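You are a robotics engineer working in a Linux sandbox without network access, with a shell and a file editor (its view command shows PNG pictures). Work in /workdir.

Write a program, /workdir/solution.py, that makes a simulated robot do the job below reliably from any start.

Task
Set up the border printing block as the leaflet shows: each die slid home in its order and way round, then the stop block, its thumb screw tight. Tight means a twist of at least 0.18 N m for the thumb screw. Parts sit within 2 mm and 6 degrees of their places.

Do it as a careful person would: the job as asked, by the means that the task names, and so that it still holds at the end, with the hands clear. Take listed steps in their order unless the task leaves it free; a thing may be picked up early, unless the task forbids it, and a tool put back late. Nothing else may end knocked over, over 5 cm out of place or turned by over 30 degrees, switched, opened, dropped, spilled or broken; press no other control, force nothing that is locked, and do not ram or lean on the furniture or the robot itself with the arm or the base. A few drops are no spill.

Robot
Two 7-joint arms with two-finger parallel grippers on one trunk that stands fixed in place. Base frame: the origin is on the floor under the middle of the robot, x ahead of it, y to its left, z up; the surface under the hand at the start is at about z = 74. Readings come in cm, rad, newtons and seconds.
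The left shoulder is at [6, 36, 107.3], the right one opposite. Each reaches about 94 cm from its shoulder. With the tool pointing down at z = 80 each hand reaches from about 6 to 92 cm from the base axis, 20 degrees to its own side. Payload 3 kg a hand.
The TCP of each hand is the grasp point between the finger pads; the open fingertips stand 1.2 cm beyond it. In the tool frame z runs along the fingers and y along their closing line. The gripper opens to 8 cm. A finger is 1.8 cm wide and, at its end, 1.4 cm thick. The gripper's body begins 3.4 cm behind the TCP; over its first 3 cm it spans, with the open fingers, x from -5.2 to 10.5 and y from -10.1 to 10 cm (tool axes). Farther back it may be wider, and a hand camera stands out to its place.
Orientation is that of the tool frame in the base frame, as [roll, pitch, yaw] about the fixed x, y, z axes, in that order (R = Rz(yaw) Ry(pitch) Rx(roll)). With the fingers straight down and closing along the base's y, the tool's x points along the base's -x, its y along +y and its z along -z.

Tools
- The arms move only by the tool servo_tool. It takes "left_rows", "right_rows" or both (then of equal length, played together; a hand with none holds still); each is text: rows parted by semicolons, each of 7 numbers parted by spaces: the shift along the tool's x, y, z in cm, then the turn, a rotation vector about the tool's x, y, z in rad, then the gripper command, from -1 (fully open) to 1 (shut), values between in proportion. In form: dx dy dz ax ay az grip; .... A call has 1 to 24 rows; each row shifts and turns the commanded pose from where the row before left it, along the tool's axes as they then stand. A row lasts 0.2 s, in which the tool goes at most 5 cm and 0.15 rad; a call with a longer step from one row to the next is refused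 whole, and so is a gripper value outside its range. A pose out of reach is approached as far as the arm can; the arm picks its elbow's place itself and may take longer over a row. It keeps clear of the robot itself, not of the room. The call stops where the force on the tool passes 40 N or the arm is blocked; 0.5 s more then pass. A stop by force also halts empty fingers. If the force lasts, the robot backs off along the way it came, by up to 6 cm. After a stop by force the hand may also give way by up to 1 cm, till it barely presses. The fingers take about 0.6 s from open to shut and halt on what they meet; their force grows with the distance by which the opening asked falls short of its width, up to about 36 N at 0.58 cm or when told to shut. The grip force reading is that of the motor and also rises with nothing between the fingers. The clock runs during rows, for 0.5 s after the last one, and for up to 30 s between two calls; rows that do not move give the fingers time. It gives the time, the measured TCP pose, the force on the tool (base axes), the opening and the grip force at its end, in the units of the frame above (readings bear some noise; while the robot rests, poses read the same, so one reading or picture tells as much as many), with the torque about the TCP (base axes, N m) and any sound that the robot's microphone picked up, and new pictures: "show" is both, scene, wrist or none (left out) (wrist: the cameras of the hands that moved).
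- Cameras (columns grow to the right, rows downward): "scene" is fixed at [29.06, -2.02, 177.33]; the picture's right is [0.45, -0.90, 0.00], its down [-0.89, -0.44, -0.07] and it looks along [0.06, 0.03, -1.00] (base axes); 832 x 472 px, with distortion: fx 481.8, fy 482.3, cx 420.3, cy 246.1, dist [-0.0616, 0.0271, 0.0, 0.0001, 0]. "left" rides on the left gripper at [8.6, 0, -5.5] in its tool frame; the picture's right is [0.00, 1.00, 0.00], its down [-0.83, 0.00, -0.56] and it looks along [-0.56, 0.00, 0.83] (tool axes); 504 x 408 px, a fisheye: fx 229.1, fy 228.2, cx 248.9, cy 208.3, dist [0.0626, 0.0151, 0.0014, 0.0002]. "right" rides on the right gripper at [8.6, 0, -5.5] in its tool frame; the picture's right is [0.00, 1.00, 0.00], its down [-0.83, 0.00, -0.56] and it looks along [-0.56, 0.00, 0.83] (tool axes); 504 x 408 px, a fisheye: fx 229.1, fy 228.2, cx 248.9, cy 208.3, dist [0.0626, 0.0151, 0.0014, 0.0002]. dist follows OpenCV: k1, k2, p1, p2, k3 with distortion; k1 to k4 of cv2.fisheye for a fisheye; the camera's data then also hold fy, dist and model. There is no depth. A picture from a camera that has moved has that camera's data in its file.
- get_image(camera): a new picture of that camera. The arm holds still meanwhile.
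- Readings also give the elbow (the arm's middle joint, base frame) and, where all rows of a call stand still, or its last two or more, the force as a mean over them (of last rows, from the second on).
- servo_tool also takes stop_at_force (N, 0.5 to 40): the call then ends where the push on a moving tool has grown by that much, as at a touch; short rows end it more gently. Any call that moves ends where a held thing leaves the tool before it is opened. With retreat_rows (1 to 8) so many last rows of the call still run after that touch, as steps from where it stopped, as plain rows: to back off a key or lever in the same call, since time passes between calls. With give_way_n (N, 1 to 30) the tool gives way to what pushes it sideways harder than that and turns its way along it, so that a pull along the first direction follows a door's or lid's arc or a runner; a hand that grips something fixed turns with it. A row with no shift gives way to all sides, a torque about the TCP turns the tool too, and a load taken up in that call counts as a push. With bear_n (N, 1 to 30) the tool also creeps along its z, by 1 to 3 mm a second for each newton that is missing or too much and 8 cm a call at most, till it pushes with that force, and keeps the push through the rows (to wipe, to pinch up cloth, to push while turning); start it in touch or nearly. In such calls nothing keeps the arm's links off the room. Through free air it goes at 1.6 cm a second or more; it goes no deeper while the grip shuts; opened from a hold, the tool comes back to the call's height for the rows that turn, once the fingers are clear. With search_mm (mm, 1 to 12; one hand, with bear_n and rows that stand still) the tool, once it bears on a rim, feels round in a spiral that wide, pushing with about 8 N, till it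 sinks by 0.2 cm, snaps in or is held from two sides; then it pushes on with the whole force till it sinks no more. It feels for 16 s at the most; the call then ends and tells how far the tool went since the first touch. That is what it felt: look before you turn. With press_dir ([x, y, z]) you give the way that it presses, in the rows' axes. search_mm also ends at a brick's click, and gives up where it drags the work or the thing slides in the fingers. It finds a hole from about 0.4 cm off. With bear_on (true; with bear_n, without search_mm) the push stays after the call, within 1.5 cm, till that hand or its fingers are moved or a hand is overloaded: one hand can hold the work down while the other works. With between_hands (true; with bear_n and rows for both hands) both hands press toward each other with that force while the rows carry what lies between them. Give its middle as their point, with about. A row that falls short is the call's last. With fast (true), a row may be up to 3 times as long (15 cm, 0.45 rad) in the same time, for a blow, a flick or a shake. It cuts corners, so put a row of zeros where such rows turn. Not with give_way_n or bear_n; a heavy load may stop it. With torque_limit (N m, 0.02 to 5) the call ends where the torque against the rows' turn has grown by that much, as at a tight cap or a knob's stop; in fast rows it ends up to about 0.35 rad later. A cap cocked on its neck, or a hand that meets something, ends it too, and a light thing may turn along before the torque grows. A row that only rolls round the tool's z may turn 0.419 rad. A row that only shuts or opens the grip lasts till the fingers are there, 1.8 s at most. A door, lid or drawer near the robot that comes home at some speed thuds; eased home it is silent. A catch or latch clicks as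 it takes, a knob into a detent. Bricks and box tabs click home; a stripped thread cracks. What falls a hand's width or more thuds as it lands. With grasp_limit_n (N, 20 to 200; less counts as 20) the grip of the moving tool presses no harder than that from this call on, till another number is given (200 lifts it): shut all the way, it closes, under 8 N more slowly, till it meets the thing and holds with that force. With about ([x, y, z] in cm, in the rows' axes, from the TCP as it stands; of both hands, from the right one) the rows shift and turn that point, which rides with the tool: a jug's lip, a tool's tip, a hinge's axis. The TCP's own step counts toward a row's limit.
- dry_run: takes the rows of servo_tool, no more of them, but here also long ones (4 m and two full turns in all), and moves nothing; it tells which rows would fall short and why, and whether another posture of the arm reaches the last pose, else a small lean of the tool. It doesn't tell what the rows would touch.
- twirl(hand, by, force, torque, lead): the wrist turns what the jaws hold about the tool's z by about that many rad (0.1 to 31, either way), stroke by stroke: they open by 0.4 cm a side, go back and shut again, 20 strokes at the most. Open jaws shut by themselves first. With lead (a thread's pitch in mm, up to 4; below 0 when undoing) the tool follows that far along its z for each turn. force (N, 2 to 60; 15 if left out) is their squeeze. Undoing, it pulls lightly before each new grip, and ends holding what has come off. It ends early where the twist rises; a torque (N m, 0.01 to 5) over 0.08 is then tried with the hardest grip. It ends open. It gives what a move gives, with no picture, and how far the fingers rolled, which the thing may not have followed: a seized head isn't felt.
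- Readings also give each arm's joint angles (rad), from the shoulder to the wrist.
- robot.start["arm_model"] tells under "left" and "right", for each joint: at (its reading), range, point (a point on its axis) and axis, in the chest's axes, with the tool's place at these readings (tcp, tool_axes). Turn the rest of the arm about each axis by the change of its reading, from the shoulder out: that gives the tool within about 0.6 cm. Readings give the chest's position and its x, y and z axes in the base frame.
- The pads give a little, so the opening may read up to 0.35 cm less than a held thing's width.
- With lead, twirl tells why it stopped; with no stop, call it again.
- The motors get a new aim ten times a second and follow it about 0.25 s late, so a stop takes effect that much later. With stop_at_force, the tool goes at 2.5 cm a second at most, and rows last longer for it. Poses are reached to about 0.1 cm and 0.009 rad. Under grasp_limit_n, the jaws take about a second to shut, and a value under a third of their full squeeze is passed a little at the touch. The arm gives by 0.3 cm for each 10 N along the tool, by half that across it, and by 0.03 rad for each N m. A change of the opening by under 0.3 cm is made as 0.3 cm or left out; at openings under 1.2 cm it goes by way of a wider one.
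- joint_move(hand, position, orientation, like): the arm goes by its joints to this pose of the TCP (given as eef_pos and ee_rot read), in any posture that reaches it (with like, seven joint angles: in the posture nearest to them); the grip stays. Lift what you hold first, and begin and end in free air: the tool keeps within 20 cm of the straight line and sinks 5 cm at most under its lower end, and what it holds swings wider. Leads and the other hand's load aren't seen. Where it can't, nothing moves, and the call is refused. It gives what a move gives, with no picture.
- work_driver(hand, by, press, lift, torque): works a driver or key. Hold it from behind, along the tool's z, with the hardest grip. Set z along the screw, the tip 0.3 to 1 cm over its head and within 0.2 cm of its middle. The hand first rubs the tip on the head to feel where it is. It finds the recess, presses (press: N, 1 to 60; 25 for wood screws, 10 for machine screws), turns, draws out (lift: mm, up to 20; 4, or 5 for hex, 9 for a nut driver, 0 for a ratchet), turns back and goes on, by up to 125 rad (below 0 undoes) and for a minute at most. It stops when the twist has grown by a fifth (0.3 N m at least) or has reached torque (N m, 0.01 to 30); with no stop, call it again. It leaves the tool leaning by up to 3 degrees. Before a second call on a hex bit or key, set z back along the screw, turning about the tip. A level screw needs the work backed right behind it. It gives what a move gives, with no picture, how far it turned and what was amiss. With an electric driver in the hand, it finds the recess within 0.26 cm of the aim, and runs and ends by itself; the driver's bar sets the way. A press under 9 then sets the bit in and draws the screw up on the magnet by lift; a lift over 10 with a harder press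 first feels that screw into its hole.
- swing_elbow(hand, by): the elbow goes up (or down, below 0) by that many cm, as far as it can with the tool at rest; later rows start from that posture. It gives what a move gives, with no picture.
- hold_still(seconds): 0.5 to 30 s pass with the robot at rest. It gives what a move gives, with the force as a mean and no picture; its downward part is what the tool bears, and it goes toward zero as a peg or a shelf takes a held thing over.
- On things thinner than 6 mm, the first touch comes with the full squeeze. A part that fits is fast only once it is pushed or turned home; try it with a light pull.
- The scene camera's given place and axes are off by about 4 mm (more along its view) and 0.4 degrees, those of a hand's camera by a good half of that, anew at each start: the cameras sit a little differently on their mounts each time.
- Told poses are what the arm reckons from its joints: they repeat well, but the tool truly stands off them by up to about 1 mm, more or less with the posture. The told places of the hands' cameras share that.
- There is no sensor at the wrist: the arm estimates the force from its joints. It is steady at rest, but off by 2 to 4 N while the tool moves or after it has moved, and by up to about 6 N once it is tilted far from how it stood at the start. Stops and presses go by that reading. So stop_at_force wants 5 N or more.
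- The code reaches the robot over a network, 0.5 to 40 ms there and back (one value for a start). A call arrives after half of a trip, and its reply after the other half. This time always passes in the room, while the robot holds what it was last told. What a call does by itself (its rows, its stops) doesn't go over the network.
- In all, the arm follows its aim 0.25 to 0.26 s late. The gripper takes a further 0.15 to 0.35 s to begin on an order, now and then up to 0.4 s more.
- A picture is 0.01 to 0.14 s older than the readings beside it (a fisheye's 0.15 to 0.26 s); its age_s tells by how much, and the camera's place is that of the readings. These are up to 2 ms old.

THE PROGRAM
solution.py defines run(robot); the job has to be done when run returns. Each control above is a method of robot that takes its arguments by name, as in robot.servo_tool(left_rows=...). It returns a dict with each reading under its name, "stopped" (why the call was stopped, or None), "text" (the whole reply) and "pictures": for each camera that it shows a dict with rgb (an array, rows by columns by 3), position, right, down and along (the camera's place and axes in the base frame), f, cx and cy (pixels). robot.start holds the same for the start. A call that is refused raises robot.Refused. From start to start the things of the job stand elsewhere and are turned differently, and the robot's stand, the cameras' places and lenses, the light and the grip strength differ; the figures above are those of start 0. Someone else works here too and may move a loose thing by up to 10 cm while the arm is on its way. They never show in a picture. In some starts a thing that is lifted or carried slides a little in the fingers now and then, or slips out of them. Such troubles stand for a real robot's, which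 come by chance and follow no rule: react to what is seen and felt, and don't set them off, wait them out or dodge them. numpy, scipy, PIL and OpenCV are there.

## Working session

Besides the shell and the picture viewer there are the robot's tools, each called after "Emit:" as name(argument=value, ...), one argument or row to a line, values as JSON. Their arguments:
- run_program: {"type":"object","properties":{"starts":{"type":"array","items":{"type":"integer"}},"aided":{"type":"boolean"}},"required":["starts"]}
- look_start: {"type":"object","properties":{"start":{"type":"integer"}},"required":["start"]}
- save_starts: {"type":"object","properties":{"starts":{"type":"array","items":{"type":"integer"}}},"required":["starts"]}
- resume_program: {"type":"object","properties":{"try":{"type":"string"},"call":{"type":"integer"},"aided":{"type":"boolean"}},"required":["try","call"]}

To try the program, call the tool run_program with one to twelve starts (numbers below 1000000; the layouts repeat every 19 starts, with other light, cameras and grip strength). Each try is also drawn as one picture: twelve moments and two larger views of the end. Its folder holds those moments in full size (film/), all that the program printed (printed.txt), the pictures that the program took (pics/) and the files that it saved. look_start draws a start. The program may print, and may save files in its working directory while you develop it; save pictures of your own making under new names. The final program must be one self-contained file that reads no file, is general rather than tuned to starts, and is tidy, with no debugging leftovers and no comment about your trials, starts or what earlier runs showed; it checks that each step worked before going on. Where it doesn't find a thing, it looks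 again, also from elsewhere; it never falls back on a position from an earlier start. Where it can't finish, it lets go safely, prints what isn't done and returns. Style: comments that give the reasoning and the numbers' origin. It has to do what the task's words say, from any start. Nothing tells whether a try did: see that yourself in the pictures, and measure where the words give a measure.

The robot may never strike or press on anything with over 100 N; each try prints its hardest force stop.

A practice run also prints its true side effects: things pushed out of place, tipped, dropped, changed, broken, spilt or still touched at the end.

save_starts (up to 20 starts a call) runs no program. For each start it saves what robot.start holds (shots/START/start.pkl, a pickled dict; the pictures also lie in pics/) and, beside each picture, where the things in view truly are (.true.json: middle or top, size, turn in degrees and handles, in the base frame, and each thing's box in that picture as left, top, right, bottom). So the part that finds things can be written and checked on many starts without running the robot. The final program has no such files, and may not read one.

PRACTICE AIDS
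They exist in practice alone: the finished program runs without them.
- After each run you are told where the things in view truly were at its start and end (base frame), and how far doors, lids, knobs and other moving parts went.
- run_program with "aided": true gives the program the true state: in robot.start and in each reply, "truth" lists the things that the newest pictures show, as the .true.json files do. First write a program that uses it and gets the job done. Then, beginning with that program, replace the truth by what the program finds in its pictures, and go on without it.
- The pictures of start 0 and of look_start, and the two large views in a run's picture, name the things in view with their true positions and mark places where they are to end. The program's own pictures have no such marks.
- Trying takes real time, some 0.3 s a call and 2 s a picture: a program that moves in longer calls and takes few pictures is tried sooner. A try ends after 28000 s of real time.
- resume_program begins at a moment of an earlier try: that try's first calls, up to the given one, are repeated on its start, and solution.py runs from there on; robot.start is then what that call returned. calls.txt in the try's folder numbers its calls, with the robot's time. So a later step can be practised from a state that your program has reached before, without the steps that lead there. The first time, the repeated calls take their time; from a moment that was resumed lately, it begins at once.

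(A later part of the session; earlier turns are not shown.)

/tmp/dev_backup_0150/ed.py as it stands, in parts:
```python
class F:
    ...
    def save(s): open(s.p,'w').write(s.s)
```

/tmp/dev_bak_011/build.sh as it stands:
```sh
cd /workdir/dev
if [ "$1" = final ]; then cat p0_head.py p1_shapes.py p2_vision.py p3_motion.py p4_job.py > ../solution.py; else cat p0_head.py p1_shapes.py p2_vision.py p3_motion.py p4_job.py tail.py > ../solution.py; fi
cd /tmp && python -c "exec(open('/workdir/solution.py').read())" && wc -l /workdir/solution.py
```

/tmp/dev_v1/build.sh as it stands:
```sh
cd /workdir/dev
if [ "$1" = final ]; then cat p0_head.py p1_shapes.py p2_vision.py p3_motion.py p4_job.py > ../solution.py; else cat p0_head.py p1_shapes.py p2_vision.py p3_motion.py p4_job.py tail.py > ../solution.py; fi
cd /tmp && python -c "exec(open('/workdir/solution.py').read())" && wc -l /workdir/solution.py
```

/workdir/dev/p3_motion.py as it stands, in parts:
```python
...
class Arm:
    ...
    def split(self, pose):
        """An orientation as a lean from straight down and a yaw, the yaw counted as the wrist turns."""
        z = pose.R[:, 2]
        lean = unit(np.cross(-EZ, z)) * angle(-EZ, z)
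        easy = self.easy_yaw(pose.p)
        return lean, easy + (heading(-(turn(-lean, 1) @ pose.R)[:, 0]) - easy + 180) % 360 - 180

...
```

```bash
cd /workdir; cat > dev/endmont.py <<'EOF'
import sys,glob,os
from PIL import Image, ImageDraw
tag=sys.argv[1]
ds=sorted(glob.glob(f'runs/{tag}_start*'),key=lambda d:int(d.split('start')[-1]))
ims=[]
for d in ds:
    ps=[p for p in sorted(glob.glob(d+'/pics/*.png'),key=lambda p:int(os.path.basename(p).split('_')[0])) if 'scene' not in p]
    im=Image.open(ps[-1]).convert('RGB').crop((40,0,464,330))
    ImageDraw.Draw(im).text((4,4),d.split('/')[-1],fill=(255,255,0))
    ims.append(im)
n=len(ims);c=3;r=(n+c-1)//c
M=Image.new('RGB',(424*c,330*r))
for i,im in enumerate(ims): M.paste(im,((i%c)*424,(i//c)*330))
M.save(f'dev/end_{tag}.png')
EOF
python3 dev/endmont.py 033
```

```text
(no output)
```

View /workdir/dev/end_033.png

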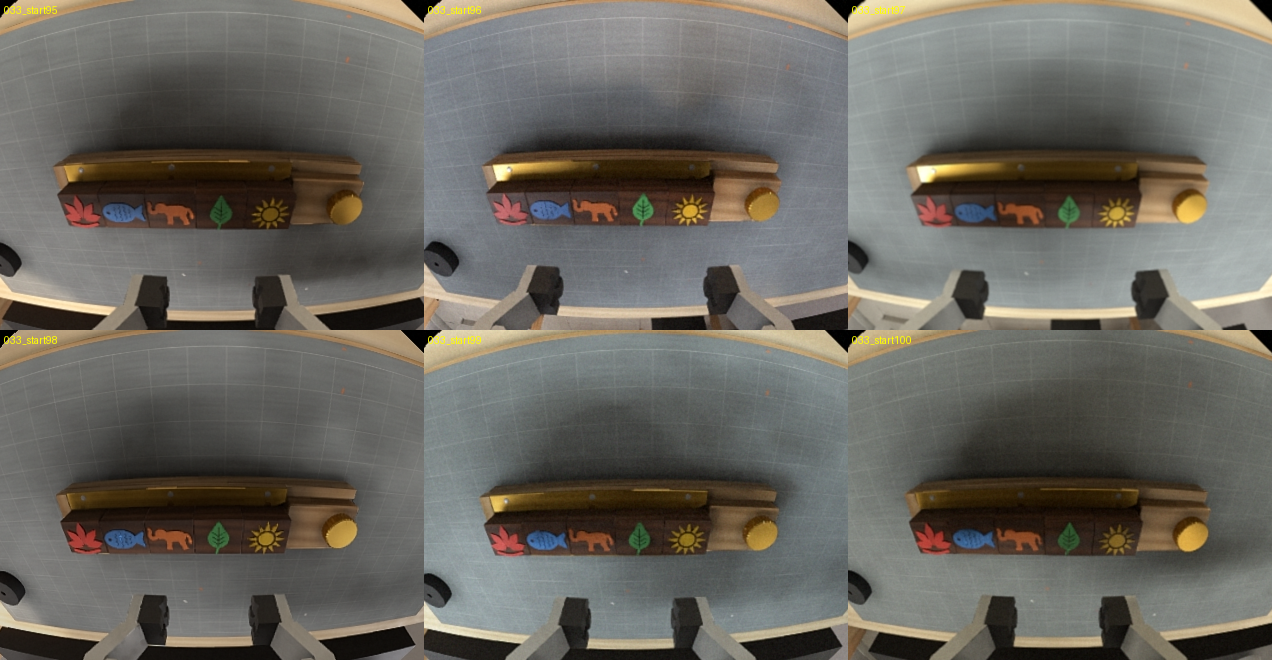

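Emit:
run_program(
  starts=[101,102,103,104,105,106],
)

```text
start 101: the program ran to its end; ended at 1074 s after 418 calls; force stops 0; side effects: none; picture: runs/034_start101/film.png
truly, at the start (base frame, cm): lotus die middle [50.6, -11.5, 76.2], turned -47.0 degrees; fish die middle [65.9, 6.3, 76.2], turned -103.0 degrees; elephant die middle [48.7, -27.9, 76.2], turned 135.0 degrees; leaf die middle [50.0, -1.6, 76.2], turned 19.0 degrees; sun die middle [40.5, 29.9, 76.2], turned -103.0 degrees; stop block middle [61.7, -17.9, 75.5], turned 90.0 degrees; thumb screw middle [39.5, -4.1, 76.1], turned -60.0 degrees; die holder middle [59.5, 1.0, 76.0], turned -90.0 degrees; screw rest middle [49.5, 29.0, 75.7], turned -90.0 degrees; grey project board middle [56.5, 1.0, 74.4], turned -90.0 degrees
truly, at the end (base frame, cm): lotus die middle [59.7, 11.5, 77.6], turned -91.0 degrees; fish die middle [59.6, 8.3, 77.6], turned -91.0 degrees; elephant die middle [59.6, 5.1, 77.6], turned -91.0 degrees; leaf die middle [59.6, 1.9, 77.6], turned -91.0 degrees; sun die middle [59.5, -1.3, 77.6], turned -91.0 degrees; stop block middle [59.4, -5.8, 76.9], turned -91.0 degrees; thumb screw middle [59.4, -7.3, 77.1], turned 80.0 degrees; screw rest middle [49.6, 29.0, 75.7], turned -90.0 degrees
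The leaflet shows: lotus, fish, elephant, leaf, sun
The block is set up.

start 102: the program ran to its end; ended at 307 s after 185 calls; force stops 0; side effects: none; picture: runs/034_start102/film.png
truly, at the start (base frame, cm): lotus die middle [46.9, -34.4, 76.2], turned -70.0 degrees; fish die middle [71.2, 11.1, 76.2], turned 24.0 degrees; elephant die middle [57.3, -24.2, 76.2], turned -124.0 degrees; leaf die middle [68.8, 0.0, 76.2], turned 115.0 degrees; sun die middle [70.2, -7.0, 76.2], turned -68.0 degrees; stop block middle [49.0, -15.3, 75.5], turned 111.0 degrees; thumb screw middle [50.2, -1.7, 76.1], turned -1.0 degrees; screw rest middle [49.5, 24.0, 75.7], turned -90.0 degrees; die holder middle [59.5, -4.0, 76.0], turned -90.0 degrees; grey project board middle [56.5, -4.0, 74.4], turned -90.0 degrees; printing block leaflet middle [89.4, -8.7, 87.3], turned -87.0 degrees
truly, at the end (base frame, cm): lotus die middle [46.9, -34.4, 76.2], turned -70.0 degrees; fish die middle [71.2, 11.1, 76.2], turned 24.0 degrees; elephant die middle [57.3, -24.2, 76.2], turned -124.0 degrees; leaf die middle [68.8, 0.0, 76.2], turned 115.0 degrees; sun die middle [70.2, -7.0, 76.2], turned -68.0 degrees; stop block middle [49.0, -15.3, 75.5], turned 111.0 degrees; thumb screw middle [50.2, -1.7, 76.1], turned -1.0 degrees; screw rest middle [49.5, 24.0, 75.7], turned -90.0 degrees
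Trouble: the leaflet cannot be read
Trouble: the leaflet cannot be read
Trouble: the leaflet cannot be read
Not in place or not tight: lotus, fish, elephant, leaf, sun, stop, screw

start 103: the program ran to its end; ended at 1036 s after 462 calls; force stops 0; side effects: none; picture: runs/034_start103/film.png
truly, at the start (base frame, cm): lotus die middle [62.2, -32.5, 76.2], turned 149.0 degrees; fish die middle [51.7, -3.9, 76.2], turned 39.0 degrees; elephant die middle [56.0, -34.6, 76.2], turned -58.0 degrees; leaf die middle [74.8, 25.6, 76.2], turned 115.0 degrees; sun die middle [77.8, -7.6, 76.2], turned 148.0 degrees; stop block middle [46.9, -18.4, 75.5], turned -22.0 degrees; thumb screw middle [71.1, 2.0, 76.1], turned 116.0 degrees; screw rest middle [54.5, 24.0, 75.7], turned -90.0 degrees; die holder middle [64.5, -4.0, 76.0], turned -90.0 degrees; grey project board middle [61.5, -4.0, 74.4], turned -90.0 degrees
truly, at the end (base frame, cm): lotus die middle [64.9, 6.3, 77.6], turned -91.0 degrees; fish die middle [64.9, 3.1, 77.6], turned -91.0 degrees; elephant die middle [64.8, -0.1, 77.6], turned -91.0 degrees; leaf die middle [64.8, -3.3, 77.6], turned -91.0 degrees; sun die middle [64.7, -6.5, 77.6], turned -91.0 degrees; stop block middle [64.6, -11.1, 76.9], turned -92.0 degrees; thumb screw middle [64.5, -12.4, 77.1], turned 95.0 degrees; screw rest middle [54.6, 24.0, 75.7], turned -90.0 degrees
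The leaflet shows: lotus, fish, elephant, leaf, sun
The block is set up.

start 104: the program ran to its end; ended at 1104 s after 460 calls; force stops 0; side effects: none; picture: runs/034_start104/film.png
truly, at the start (base frame, cm): lotus die middle [38.2, -12.5, 76.2], turned 168.0 degrees; fish die middle [31.0, 13.4, 76.2], turned 125.0 degrees; elephant die middle [47.7, -18.4, 76.2], turned 6.0 degrees; leaf die middle [30.1, -7.7, 76.2], turned -19.0 degrees; sun die middle [52.2, 26.4, 76.2], turned -111.0 degrees; stop block middle [62.4, 3.5, 75.5], turned 85.0 degrees; thumb screw middle [60.4, 20.3, 76.1], turned -40.0 degrees; screw rest middle [39.5, 29.0, 75.7], turned -90.0 degrees; printing block leaflet middle [79.9, -2.3, 87.3], turned -87.0 degrees; die holder middle [49.5, 1.0, 76.0], turned -90.0 degrees; grey project board middle [46.5, 1.0, 74.4], turned -90.0 degrees
truly, at the end (base frame, cm): lotus die middle [49.6, 11.1, 77.6], turned -90.0 degrees; fish die middle [49.7, 7.9, 77.6], turned -90.0 degrees; elephant die middle [49.6, 4.7, 77.6], turned -90.0 degrees; leaf die middle [49.7, 1.5, 77.6], turned -90.0 degrees; sun die middle [49.7, -1.7, 77.6], turned -90.0 degrees; stop block middle [49.6, -6.2, 76.9], turned -90.0 degrees; thumb screw middle [49.7, -7.6, 77.1], turned 61.0 degrees; screw rest middle [39.5, 29.0, 75.7], turned -90.0 degrees
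The leaflet shows: lotus, fish, elephant, leaf, sun
The block is set up.

start 105: the program ran to its end; ended at 995 s after 495 calls; force stops 0; side effects: none; picture: runs/034_start105/film.png
truly, at the start (base frame, cm): lotus die middle [43.0, -22.9, 76.2], turned 176.0 degrees; fish die middle [25.5, 19.0, 76.2], turned 81.0 degrees; elephant die middle [42.0, -15.8, 76.2], turned -142.0 degrees; leaf die middle [57.5, 24.4, 76.2], turned 180.0 degrees; sun die middle [58.7, 4.0, 76.1], turned -106.0 degrees; stop block middle [28.4, 2.1, 75.5], turned 178.0 degrees; thumb screw middle [51.2, 10.1, 76.1], turned -84.0 degrees; printing block leaflet middle [75.7, 3.1, 87.3], turned -92.0 degrees; die holder middle [44.5, 6.0, 76.0], turned -90.0 degrees; screw rest middle [34.5, 34.0, 75.7], turned -90.0 degrees; grey project board middle [41.5, 6.0, 74.4], turned -90.0 degrees
truly, at the end (base frame, cm): lotus die middle [44.7, 16.4, 77.6], turned -91.0 degrees; fish die middle [44.7, 13.2, 77.6], turned -91.0 degrees; elephant die middle [44.6, 10.0, 77.6], turned -91.0 degrees; leaf die middle [44.6, 6.8, 77.6], turned -91.0 degrees; sun die middle [44.6, 3.6, 77.6], turned -91.0 degrees; stop block middle [44.5, -1.0, 76.9], turned -91.0 degrees; thumb screw middle [44.5, -2.4, 77.1], turned 90.0 degrees; screw rest middle [34.6, 34.0, 75.7], turned -90.0 degrees
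The leaflet shows: lotus, fish, elephant, leaf, sun
Trouble: the stop slipped out
The block is set up.

start 106: the program ran to its end; ended at 932 s after 423 calls; force stops 0; side effects: none; picture: runs/034_start106/film.png
truly, at the start (base frame, cm): lotus die middle [58.6, -35.7, 76.2], turned -161.0 degrees; fish die middle [76.8, -12.1, 76.2], turned 45.0 degrees; elephant die middle [52.6, -29.4, 76.2], turned -36.0 degrees; leaf die middle [61.1, 3.5, 76.2], turned 46.0 degrees; sun die middle [54.5, -4.5, 76.2], turned -99.0 degrees; stop block middle [75.1, -36.3, 75.5], turned 139.0 degrees; thumb screw middle [46.4, -9.6, 76.1], turned 124.0 degrees; screw rest middle [54.5, 14.0, 75.7], turned -90.0 degrees; grey project board middle [61.5, -14.0, 74.4], turned -90.0 degrees; die holder middle [64.5, -14.0, 76.0], turned -90.0 degrees
truly, at the end (base frame, cm): lotus die middle [64.8, -3.7, 77.6], turned -90.0 degrees; fish die middle [64.9, -6.9, 77.6], turned -90.0 degrees; elephant die middle [64.9, -10.1, 77.6], turned -90.0 degrees; leaf die middle [64.8, -13.3, 77.6], turned -90.0 degrees; sun die middle [64.8, -16.5, 77.6], turned -90.0 degrees; stop block middle [64.8, -21.0, 76.9], turned -91.0 degrees; thumb screw middle [64.7, -22.5, 77.1], turned 79.0 degrees
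The leaflet shows: lotus, fish, elephant, leaf, sun
Trouble: the fingers did not close on the leaf
The block is set up.
```

```bash
cd /workdir; ls runs/034_start102/pics | head -60; cat runs/034_start102/printed.txt; grep -n "leaflet" solution.py | head -60
```

```text
000_left.json
000_left.png
000_right.json
000_right.png
000_scene.json
000_scene.png
002_left.json
002_left.png
003_right.json
003_right.png
006_left.json
006_left.png
007_right.json
007_right.png
009_left.json
009_left.png
010_right.json
010_right.png
013_left.json
013_left.png
014_right.json
014_right.png
022_left.json
022_left.png
027_left.json
027_left.png
031_left.json
031_left.png
041_right.json
041_right.png
045_right.json
045_right.png
050_right.json
050_right.png
056_right.json
056_right.png
061_right.json
061_right.png
066_right.json
066_right.png
070_right.json
070_right.png
077_left.json
077_left.png
078_right.json
078_right.png
081_left.json
081_left.png
082_right.json
082_right.png
084_left.json
084_left.png
085_right.json
085_right.png
087_left.json
087_left.png
088_right.json
088_right.png
097_left.json
097_left.png
Trouble: the leaflet cannot be read
Trouble: the leaflet cannot be read
Trouble: the leaflet cannot be read
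Not in place or not tight: lotus, fish, elephant, leaf, sun, stop, screw
5:the stop block into a thread in the bay's floor. A leaflet shows the dies' order and way round.
8: 1. Both hands pass over the table. Their pictures give the mat, the leaflet, the holder and the parts.
9: 2. Each hand's camera is calibrated on the holder, and the leaflet is read from close by.
303:SHEET = turn(EX, 60)        # the leaflet leans back by 30 degrees; axes: right, up the sheet, out of it
306:def leaflet_shape():
337:              mat=mat_shape(), leaflet=leaflet_shape())
778:        if name not in ("mat", "leaflet"):
958:def read_leaflet(view, leaflet):
964:    on_sheet = (leaflet @ Pose(R=SHEET))(0.8 * points + (10.2, 4.85, 0)).reshape(-1, 3)
988:HIGH_Z = 104.5              # the fingertips pass over the leaflet, which is 26.5 cm high
1149:        obstacles = [(SHAPES[n], pose, 0.4 if n == "leaflet" else 0) for n, pose in self.things.items()
1170:        """A way to a pose in free air, round the leaflet and the other hand; None if there is none."""
1173:        away = -self.things["leaflet"].R[:, 1]
1261:        for arm in self.arms if "leaflet" in self.things else ():       # at the start they are high up
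1279:        """Finds the mat, the leaflet, the holder and the screw rest. Gives the pictures."""
1286:                                        ("leaflet", TABLE_Z, range(-140, -35, 10), 2.5),
1289:                area = (30, 80, -30, 30) if name == "mat" else self.surroundings(reach=24 * (name == "leaflet"))
1298:            if {"leaflet", "holder"} <= set(self.things):
1300:        raise Mishap("the mat, the leaflet or the holder is not to be seen")
1322:        """Gives the dies from the closed end on, each with whether the leaflet has it upside down."""
1324:            leaflet = self.things["leaflet"]
1325:            view = self.look_at(leaflet(SHEET @ (9, 4.85, 0)), height, [heading(leaflet.R[:, 1]) + yaw])
1326:            order = read_leaflet(view, leaflet)
1328:                print("The leaflet shows:", ", ".join(n + " (upside down)" * flipped for n, flipped in order))
1330:        raise Mishap("the leaflet cannot be read")
1333:        """Finds everything, and works out from the leaflet where each part is to go."""
2063:            if "leaflet" in self.things:
```

View /workdir/runs/034_start102/film.png

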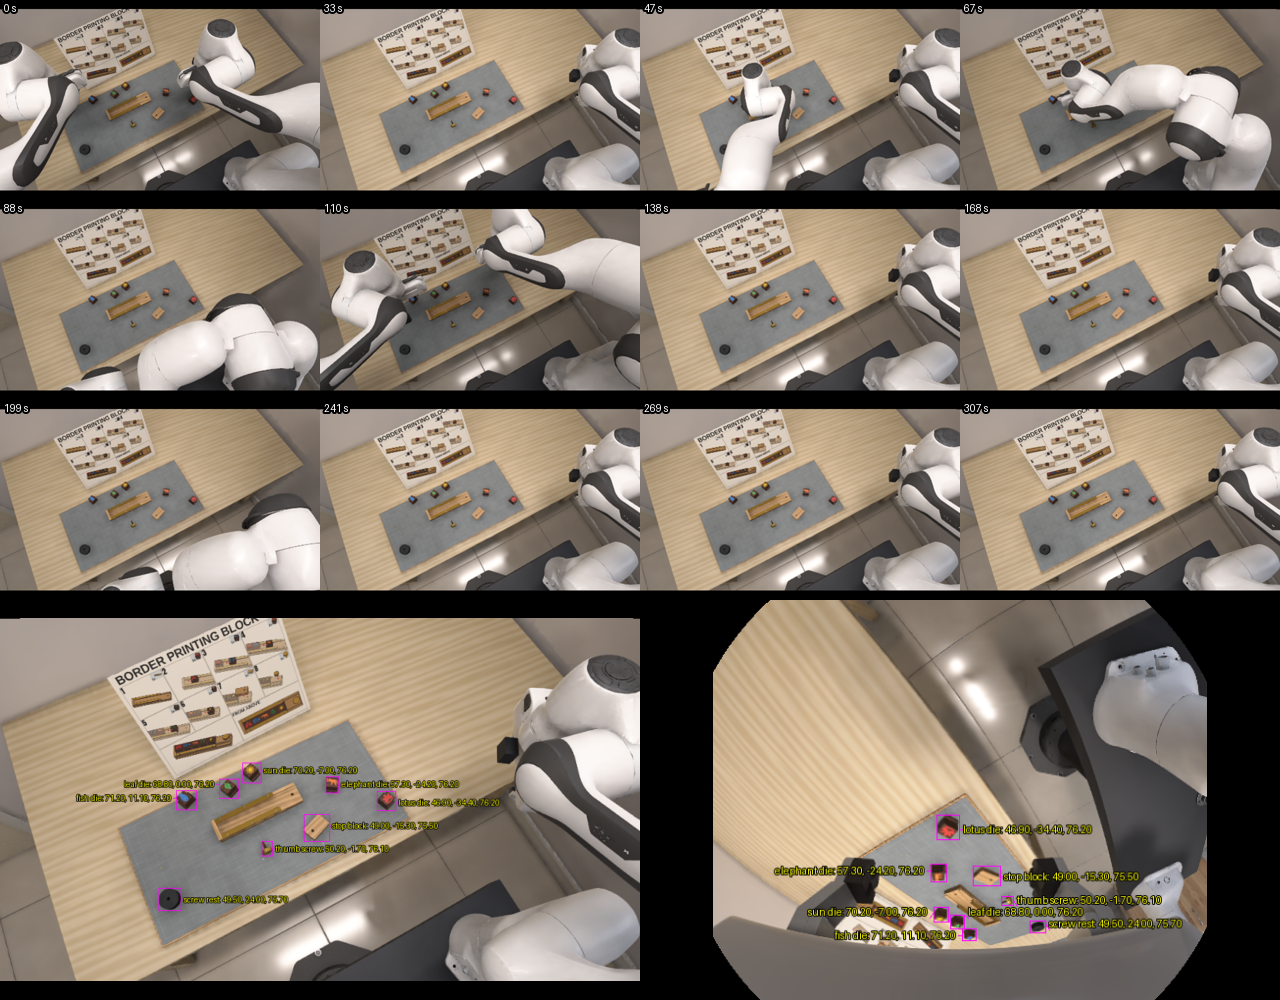

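```bash
cd /workdir; sed -n 296,345p solution.py; echo ......; sed -n 905,1000p solution.py; echo ......; sed -n 1255,1375p solution.py
```

```text
        out = max(abs(x) - a, abs(y) - b)
        if 0.5 < abs(out) < 4:
            s.patch([(x, y, 0)], TABLE if out > 0 else MAT)
    return s.finish()


SHEET_WIDTH, SHEET_LENGTH = 42.0, 30.6
SHEET = turn(EX, 60)        # the leaflet leans back by 30 degrees; axes: right, up the sheet, out of it


def leaflet_shape():
    """Origin in the middle of its lower edge, y away from the reader. It is known by that edge."""
    s, a = Shape(1.2), SHEET_WIDTH / 2
    s.solids.append((np.vstack([np.eye(3), -np.eye(3)]), np.array([a, SHEET_LENGTH, -0.01, a, 0, 6])))
    s.outline(np.array([(-a, 0), (a, 0), (a, SHEET_LENGTH), (-a, SHEET_LENGTH)]), 0)
    for x, y in itertools.product(np.arange(-26.4, 27, 1.2), np.arange(-3, 12, 1.2)):
        if abs(x) < a and y > 0:
            s.patch([(x, y, 0)], PAPER)
        elif y < 3:
            s.patch([np.array([x, y, 0]) @ SHEET], TABLE)
    return s.finish(SHEET)


@functools.lru_cache(maxsize=None)
def hand_shape(opening):
    """The gripper in its tool frame, after the robot's description, its pictures and a touch of the mat."""
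    s, w = Shape(0.6), opening / 2
    for side in (1, -1):
        s.box(-0.9, 0.9, side * w, side * (w + 1.4), -0.6, 1.27, BLACK)
        s.box(-1.0, 1.0, side * (w + 0.2), side * (w + 2.0), -1.5, -0.6, BLACK)
        s.box(-1.1, 1.1, side * (w + 0.2), side * (w + 2.6), -3.4, -1.5, BLACK)
    s.spacing = 1.6
    s.box(-5.2, 3.0, -10.2, 10.2, -11, -3.4, BLACK)
    s.seen = slice(len(s.solids))       # what follows is behind the lens
    s.box(3.0, 10.5, -2.6, 2.6, -10, -3.4, BLACK)
    s.prism(circle(6, 8), -26, -11, BLACK)
    return s.finish()


SHAPES = {name: die_shape(name) for name in DIES}
SHAPES.update(stop=stop_shape(), screw=screw_shape(), holder=holder_shape(), rest=rest_shape(),
              mat=mat_shape(), leaflet=leaflet_shape())
LIPS = with_lips(Shape(1))


# --------------------------------------------------------------------------------------------------
# Pictures
# --------------------------------------------------------------------------------------------------

TABLE_Z = 74.0                          # from the task
......
    poses = [fit_edges(views, SHAPES[name], start, sigmas, start.R) for start in starts]
    return best_of((resting_merit(views, name, pose), pose) for pose in poses)


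def shows_motif(views, name, pose):
    """Whether an upright die shows its own motif better than any other.

    In plain light the right motif scores over 0.45. The lamps' sheen pales it to 0.35 and takes out most
    of its hue; what is left is its shape, and by that alone it has to lead the others clearly.
    """
    for hue, least, lead in ((1, 0.45, 0), (0.3, 0.35, 0.08)):
        rival = max(motif_match(views, name, twin, other, hue)
                    for other in set(DIES) - {name} for twin in twins(name, pose))
        if motif_match(views, name, pose, name, hue) > max(least, rival + lead):
            return True
    return False


def believable(views, name, pose):
    """Whether the pictures bear out a pose. Right fits score over 0.55, and over 0.7 with a motif.

    In the many pictures of an overview they score down to 0.4, and a close look follows anyway.
    """
    score = resting_merit(views, name, pose)
    if name in DIES and pose.R[2, 2] > 0.7:
        return score > 0.65 and shows_motif(views, name, pose)
    return score > (0.5 if len(views) < 8 else 0.33)


def fit_held(views, name, pose, tool):
    """A part between the fingers can only slide along the pads and swing about their closing line.

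    Gives (merit, pose). As a slide is rare, a fit far from the last pose has to be clearly better.
    """
    shape, closing, fits = SHAPES[name], tool.R[:, 1], []
    if name == "screw" and abs(closing @ pose.R[:, 2]) < 0.7:
        square = unit(closing @ pose.R * (1, 1, 0))
    else:
        square = max((*np.eye(3), *-np.eye(3)), key=lambda axis: closing @ pose.R @ axis)
    pose = Pose(pose.p - closing * ((pose.p - tool.p) @ closing), toward(pose.R @ square, closing) @ pose.R)
    sight = pose.p - views[0].camera.p
    axes = tool_axes(closing, unit(sight - closing * (sight @ closing)))
    play = 0.03 if name == "screw" else 0.006       # the pads lie flat on all but the round screw
    # One picture gives the distance of a thing as small as the screw to 5 mm only, so that is left as it is.
    depth = 0.01 if name == "screw" and len(views) == 1 else 1
    starts = [pose] + [pose.moved(axes[:, 0] * shift) for shift in (0.3, -0.3)]
    starts += [align(views, shape, pose, (s, 0.05, s * depth, 0, s / 2, 0), axes=axes) for s in (0.25, 0.6)]
    for start in starts:
        fit = fit_edges(views, shape, start, (1, 0.1, depth, play, 0.3, play), axes)
        fits.append((merit(views, name, fit) - 0.1 * min(np.linalg.norm(fit.p - pose.p), 1), fit))
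    return best_of(fits)


def read_leaflet(view, leaflet):
    """Reads the drawing "from above": the dies from the closed end on, and which are upside down.

    The drawing shows the holder at 0.8 of its size, 10.2 cm right of the sheet's middle and 4.85 up it.
    """
    points = grid(-12.5, 7.5, -3, 3, 0.1, 0)
    on_sheet = (leaflet @ Pose(R=SHEET))(0.8 * points + (10.2, 4.85, 0)).reshape(-1, 3)
    drawing = view.colours_at(on_sheet).reshape(points.shape) * np.float32([0.5, 1, 1])
    found = []
    for name in DIES:
        contrast = (COLOURS[DIES.index(name), 0] - COLOURS[DARK_WOOD, 0]) * (0.5, 1, 1)
        mask = ndimage.gaussian_filter(1.0 * MOTIF_MASKS[name].reshape(30, 26), 0.7)
        upright = np.float32(mask[..., None] * contrast)
        up, down = (cv2.matchTemplate(drawing, np.ascontiguousarray(t), cv2.TM_CCOEFF_NORMED)
                    for t in (upright, upright[::-1, ::-1]))
        either = np.maximum(up, down)
        flipped = name != "sun" and bool(down.max() > up.max() + 0.02)      # the sun is the same both ways
        found.append((either.max(1).argmax() * 0.1, either.max(), name, flipped))
    found.sort()
    pitch = np.diff([f[0] for f in found])
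    if min(f[1] for f in found) > 0.4 and np.abs(pitch - DIE_LENGTH).max() < 0.6:
        return [(name, flipped) for _, _, name, flipped in found]
    return None


# --------------------------------------------------------------------------------------------------
# Moving
# --------------------------------------------------------------------------------------------------

CARRY_Z = MAT_Z + 8.7       # a part hangs up to 3.5 cm under the TCP, and the filled holder is 4.3 high
HIGH_Z = 104.5              # the fingertips pass over the leaflet, which is 26.5 cm high


class Mishap(Exception):
    """A step did not work out; the job goes on from a fresh look."""


def facing(yaw):
    """The tool pointing down, its camera looking toward this heading."""
    return turn(EZ, yaw) @ DOWN


class Arm:
......
        self.places = {}        # each part's place in the holder's frame, in the order of fitting
        self.searches = collections.Counter()

    def overview(self, nearer=0):
        """Both hands pass over the table side by side, above everything, and take eight pictures."""
        views = []
        for arm in self.arms if "leaflet" in self.things else ():       # at the start they are high up
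            self.park(arm)
        for x, y in ((58, 10), (58, -10), (38, -10), (38, 10)):
            goals = {arm: Pose((x - nearer, y + 20 * arm.side, HIGH_Z), DOWN) for arm in self.arms}
            self.play({arm: arm.through([goal], 4, ease=True) for arm, goal in goals.items()})
            views += [self.look(arm) for arm in self.arms]
        self.play({arm: arm.through([arm.park], 4, ease=True) for arm in self.arms})
        return views

    def surroundings(self, point=None, reach=14):
        """The area (x0, x1, y0, y1) around a point, or the whole mat. The table ends 5 cm before the mat."""
        rim = self.things["mat"](SHAPES["mat"].edge)
        corners = rim if point is None else np.array([point])
        (x0, y0, _), (x1, y1, _) = corners.min(0) - reach, corners.max(0) + reach
        x0 = max(x0, rim[:, 0].min() - 5)
        return x0, max(x1, x0 + reach), y0, y1

    def find_fixtures(self):
        """Finds the mat, the leaflet, the holder and the screw rest. Gives the pictures."""
        for nearer in (0, 6, -6):
            views = self.overview(nearer)
            self.things.clear()
            for arm in self.arms:
                arm.easy_joints = arm.joints
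            for name, z, yaws, step in (("mat", MAT_Z, range(0, 180, 10), 3),
                                        ("leaflet", TABLE_Z, range(-140, -35, 10), 2.5),
                                        ("holder", MAT_Z, range(0, 360, 15), 2),
                                        ("rest", MAT_Z, [0], 1.5)):
                area = (30, 80, -30, 30) if name == "mat" else self.surroundings(reach=24 * (name == "leaflet"))
                pose = find_upright(views, name, area, z, yaws, step)
                if pose is not None and colour_share(views, SHAPES[name], pose) > 0.15:
                    self.things[name] = pose
                if "mat" not in self.things:
                    break
                if name == "mat":
                    for view in views:
                        view.forget()
            if {"leaflet", "holder"} <= set(self.things):
                return views
        raise Mishap("the mat, the leaflet or the holder is not to be seen")

    def calibrate(self, arm):
        """Finds how the camera sits on the hand, from how the holder seems to shift as the hand turns."""
        for _ in range(3):
            self.mounts[arm.name] = np.zeros(6)
            views, seen = [], []
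            for yaw in (-80, 0, 80):
                point = self.things["holder"].p
                yaws = list(arm.easy_yaw(point) + yaw + np.array([0, 20, -20]))
                views.append(self.look_at(point + EZ * FLOOR, 10, yaws, [arm]))
                seen.append(self.track_holder(views[-1:], (1, 1, 0.5, 0.002, 0.002, 0.3)).p - EZ * MAT_Z)
            A = np.vstack([np.hstack([np.eye(3)[:, :2], -view.told.R]) for view in views])
            x = np.linalg.lstsq(A, np.concatenate(seen), rcond=0.05)[0]
            holder = Pose((*x[:2], MAT_Z), turn(EZ, heading(self.things["holder"].R[:, 0])))
            if np.abs(A @ x - np.concatenate(seen)).max() < 0.3:        # else it was moved meanwhile
                self.mounts[arm.name][:3] = x[2:]
                self.things["holder"] = fit_edges(views, SHAPES["holder"], holder, FLAT, calibrate=True)
                return
        raise Mishap(f"the {arm.name} camera's pictures do not agree")

    def read_order(self):
        """Gives the dies from the closed end on, each with whether the leaflet has it upside down."""
        for height, yaw in ((13, 0), (17, 20), (11, -20), (20, 0)):
            leaflet = self.things["leaflet"]
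            view = self.look_at(leaflet(SHEET @ (9, 4.85, 0)), height, [heading(leaflet.R[:, 1]) + yaw])
            order = read_leaflet(view, leaflet)
            if order:
                print("The leaflet shows:", ", ".join(n + " (upside down)" * flipped for n, flipped in order))
                return order
        raise Mishap("the leaflet cannot be read")

    def prepare(self):
        """Finds everything, and works out from the leaflet where each part is to go."""
        views = self.find_fixtures()
        for arm in self.arms:
            self.calibrate(arm)
        for slot, (name, flipped) in enumerate(self.read_order()):
            self.places[name] = Pose((END_WALL + (slot + 0.5) * DIE_LENGTH, 0, FLOOR), turn(EZ, 180 * flipped))
        self.places["stop"] = Pose((STOP_PLACE, 0, FLOOR + STOP_HEIGHT / 2))
        self.places["screw"] = Pose((HOLE, 0, SCREW_SEAT))
        for view in views:
            view.forget()
        self.survey(views)

    def in_holder(self, name):
        return self.things["holder"].inv() @ self.things[name]

    def held(self, name):
        return name in [arm.holds for arm in self.arms]

    def seated(self, name):
        """Whether a part stands on the holder's floor in line with the channel; the screw: in its hole."""
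        if name not in self.things or self.held(name):
            return False
        pose = self.in_holder(name)
        x, y, z = pose(SHAPES[name].low * EZ)
        if name == "screw":
            return np.hypot(x - HOLE, y) < 0.6 and 0.3 < z < STOP_TOP - 0.5 and pose.R[2, 2] > 0.95
        square = min(abs(pose.R[0, 0]), pose.R[2, 2]) > 0.99        # within 8 degrees
        return square and abs(x) < 11 and abs(y) < 0.3 and abs(z - FLOOR) < 0.3

    def misfit(self, name):
        """How far a part is from its place: the shift in the holder's axes (cm) and the turn (degrees)."""
        pose, place = self.in_holder(name), self.places[name]
        turned = angle(pose.R[:, 2], EZ)
        if name != "screw":
            along = angle(pose.R[:, 0], place.R[:, 0])
            turned = max(turned, min(along, 180 - along) if name == "sun" else along)
        return pose.p - place.p, turned

    def track_holder(self, views, sigmas=FLAT, pushed=0):
        """Updates the holder's pose. pushed: how far it may have been shoved toward its closed end."""
        shape, old = SHAPES["holder"], self.things["holder"]
        last = Pose((*old.p[:2], MAT_Z), turn(EZ, heading(old.R[:, 0])))
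        riders = {name: self.in_holder(name) for name in PARTS if self.seated(name)}
```

```bash
cd /workdir; python3 - <<'EOF'
from PIL import Image, ImageDraw
ns=['022_left','027_left','031_left','041_right','045_right','050_right','056_right','061_right','066_right','070_right']
M=Image.new('RGB',(504*4,408*3))
for i,n in enumerate(ns):
    im=Image.open(f'runs/034_start102/pics/{n}.png').convert('RGB')
    ImageDraw.Draw(im).text((60,4),n,fill=(255,255,0))
    M.paste(im,((i%4)*504,(i//4)*408))
M.save('dev/m102.png')
EOF
ls dev; cat dev/build.sh
```

```text
b0.pkl
b1.pkl
base.py
big.pkl
build.sh
chaos.py
col.pkl
col.py
data.py
ed.py
end_033.png
endmont.py
ex1.py
ex2.py
ex3.py
ex4.py
final_028.py
final_033.py
fit0.py
geo.py
lab.py
m102.png
meas1.py
meas2.py
mont.py
motif.py
motif2.py
off.py
p0_head.py
p1_shapes.py
p2_vision.py
p3_motion.py
p4_job.py
parts.pkl
sum.sh
t1.py
t10.py
t11.py
t12.py
t13.py
t14.py
t15.py
t16.py
t2.py
t3.py
t4.py
t5.py
t6.py
t7.py
t8.py
t9.py
tail.py
tops.pkl
v1.py
v2.py
cd /workdir/dev
P="p0_head.py p1_shapes.py p2_vision.py p3_motion.py p4_job.py"
case "$1" in final) ;; chaos) P="$P tail.py chaos.py";; *) P="$P tail.py";; esac
cat $P > ../solution.py
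cd /tmp && python -c "exec(open('/workdir/solution.py').read())" && wc -l /workdir/solution.py
```

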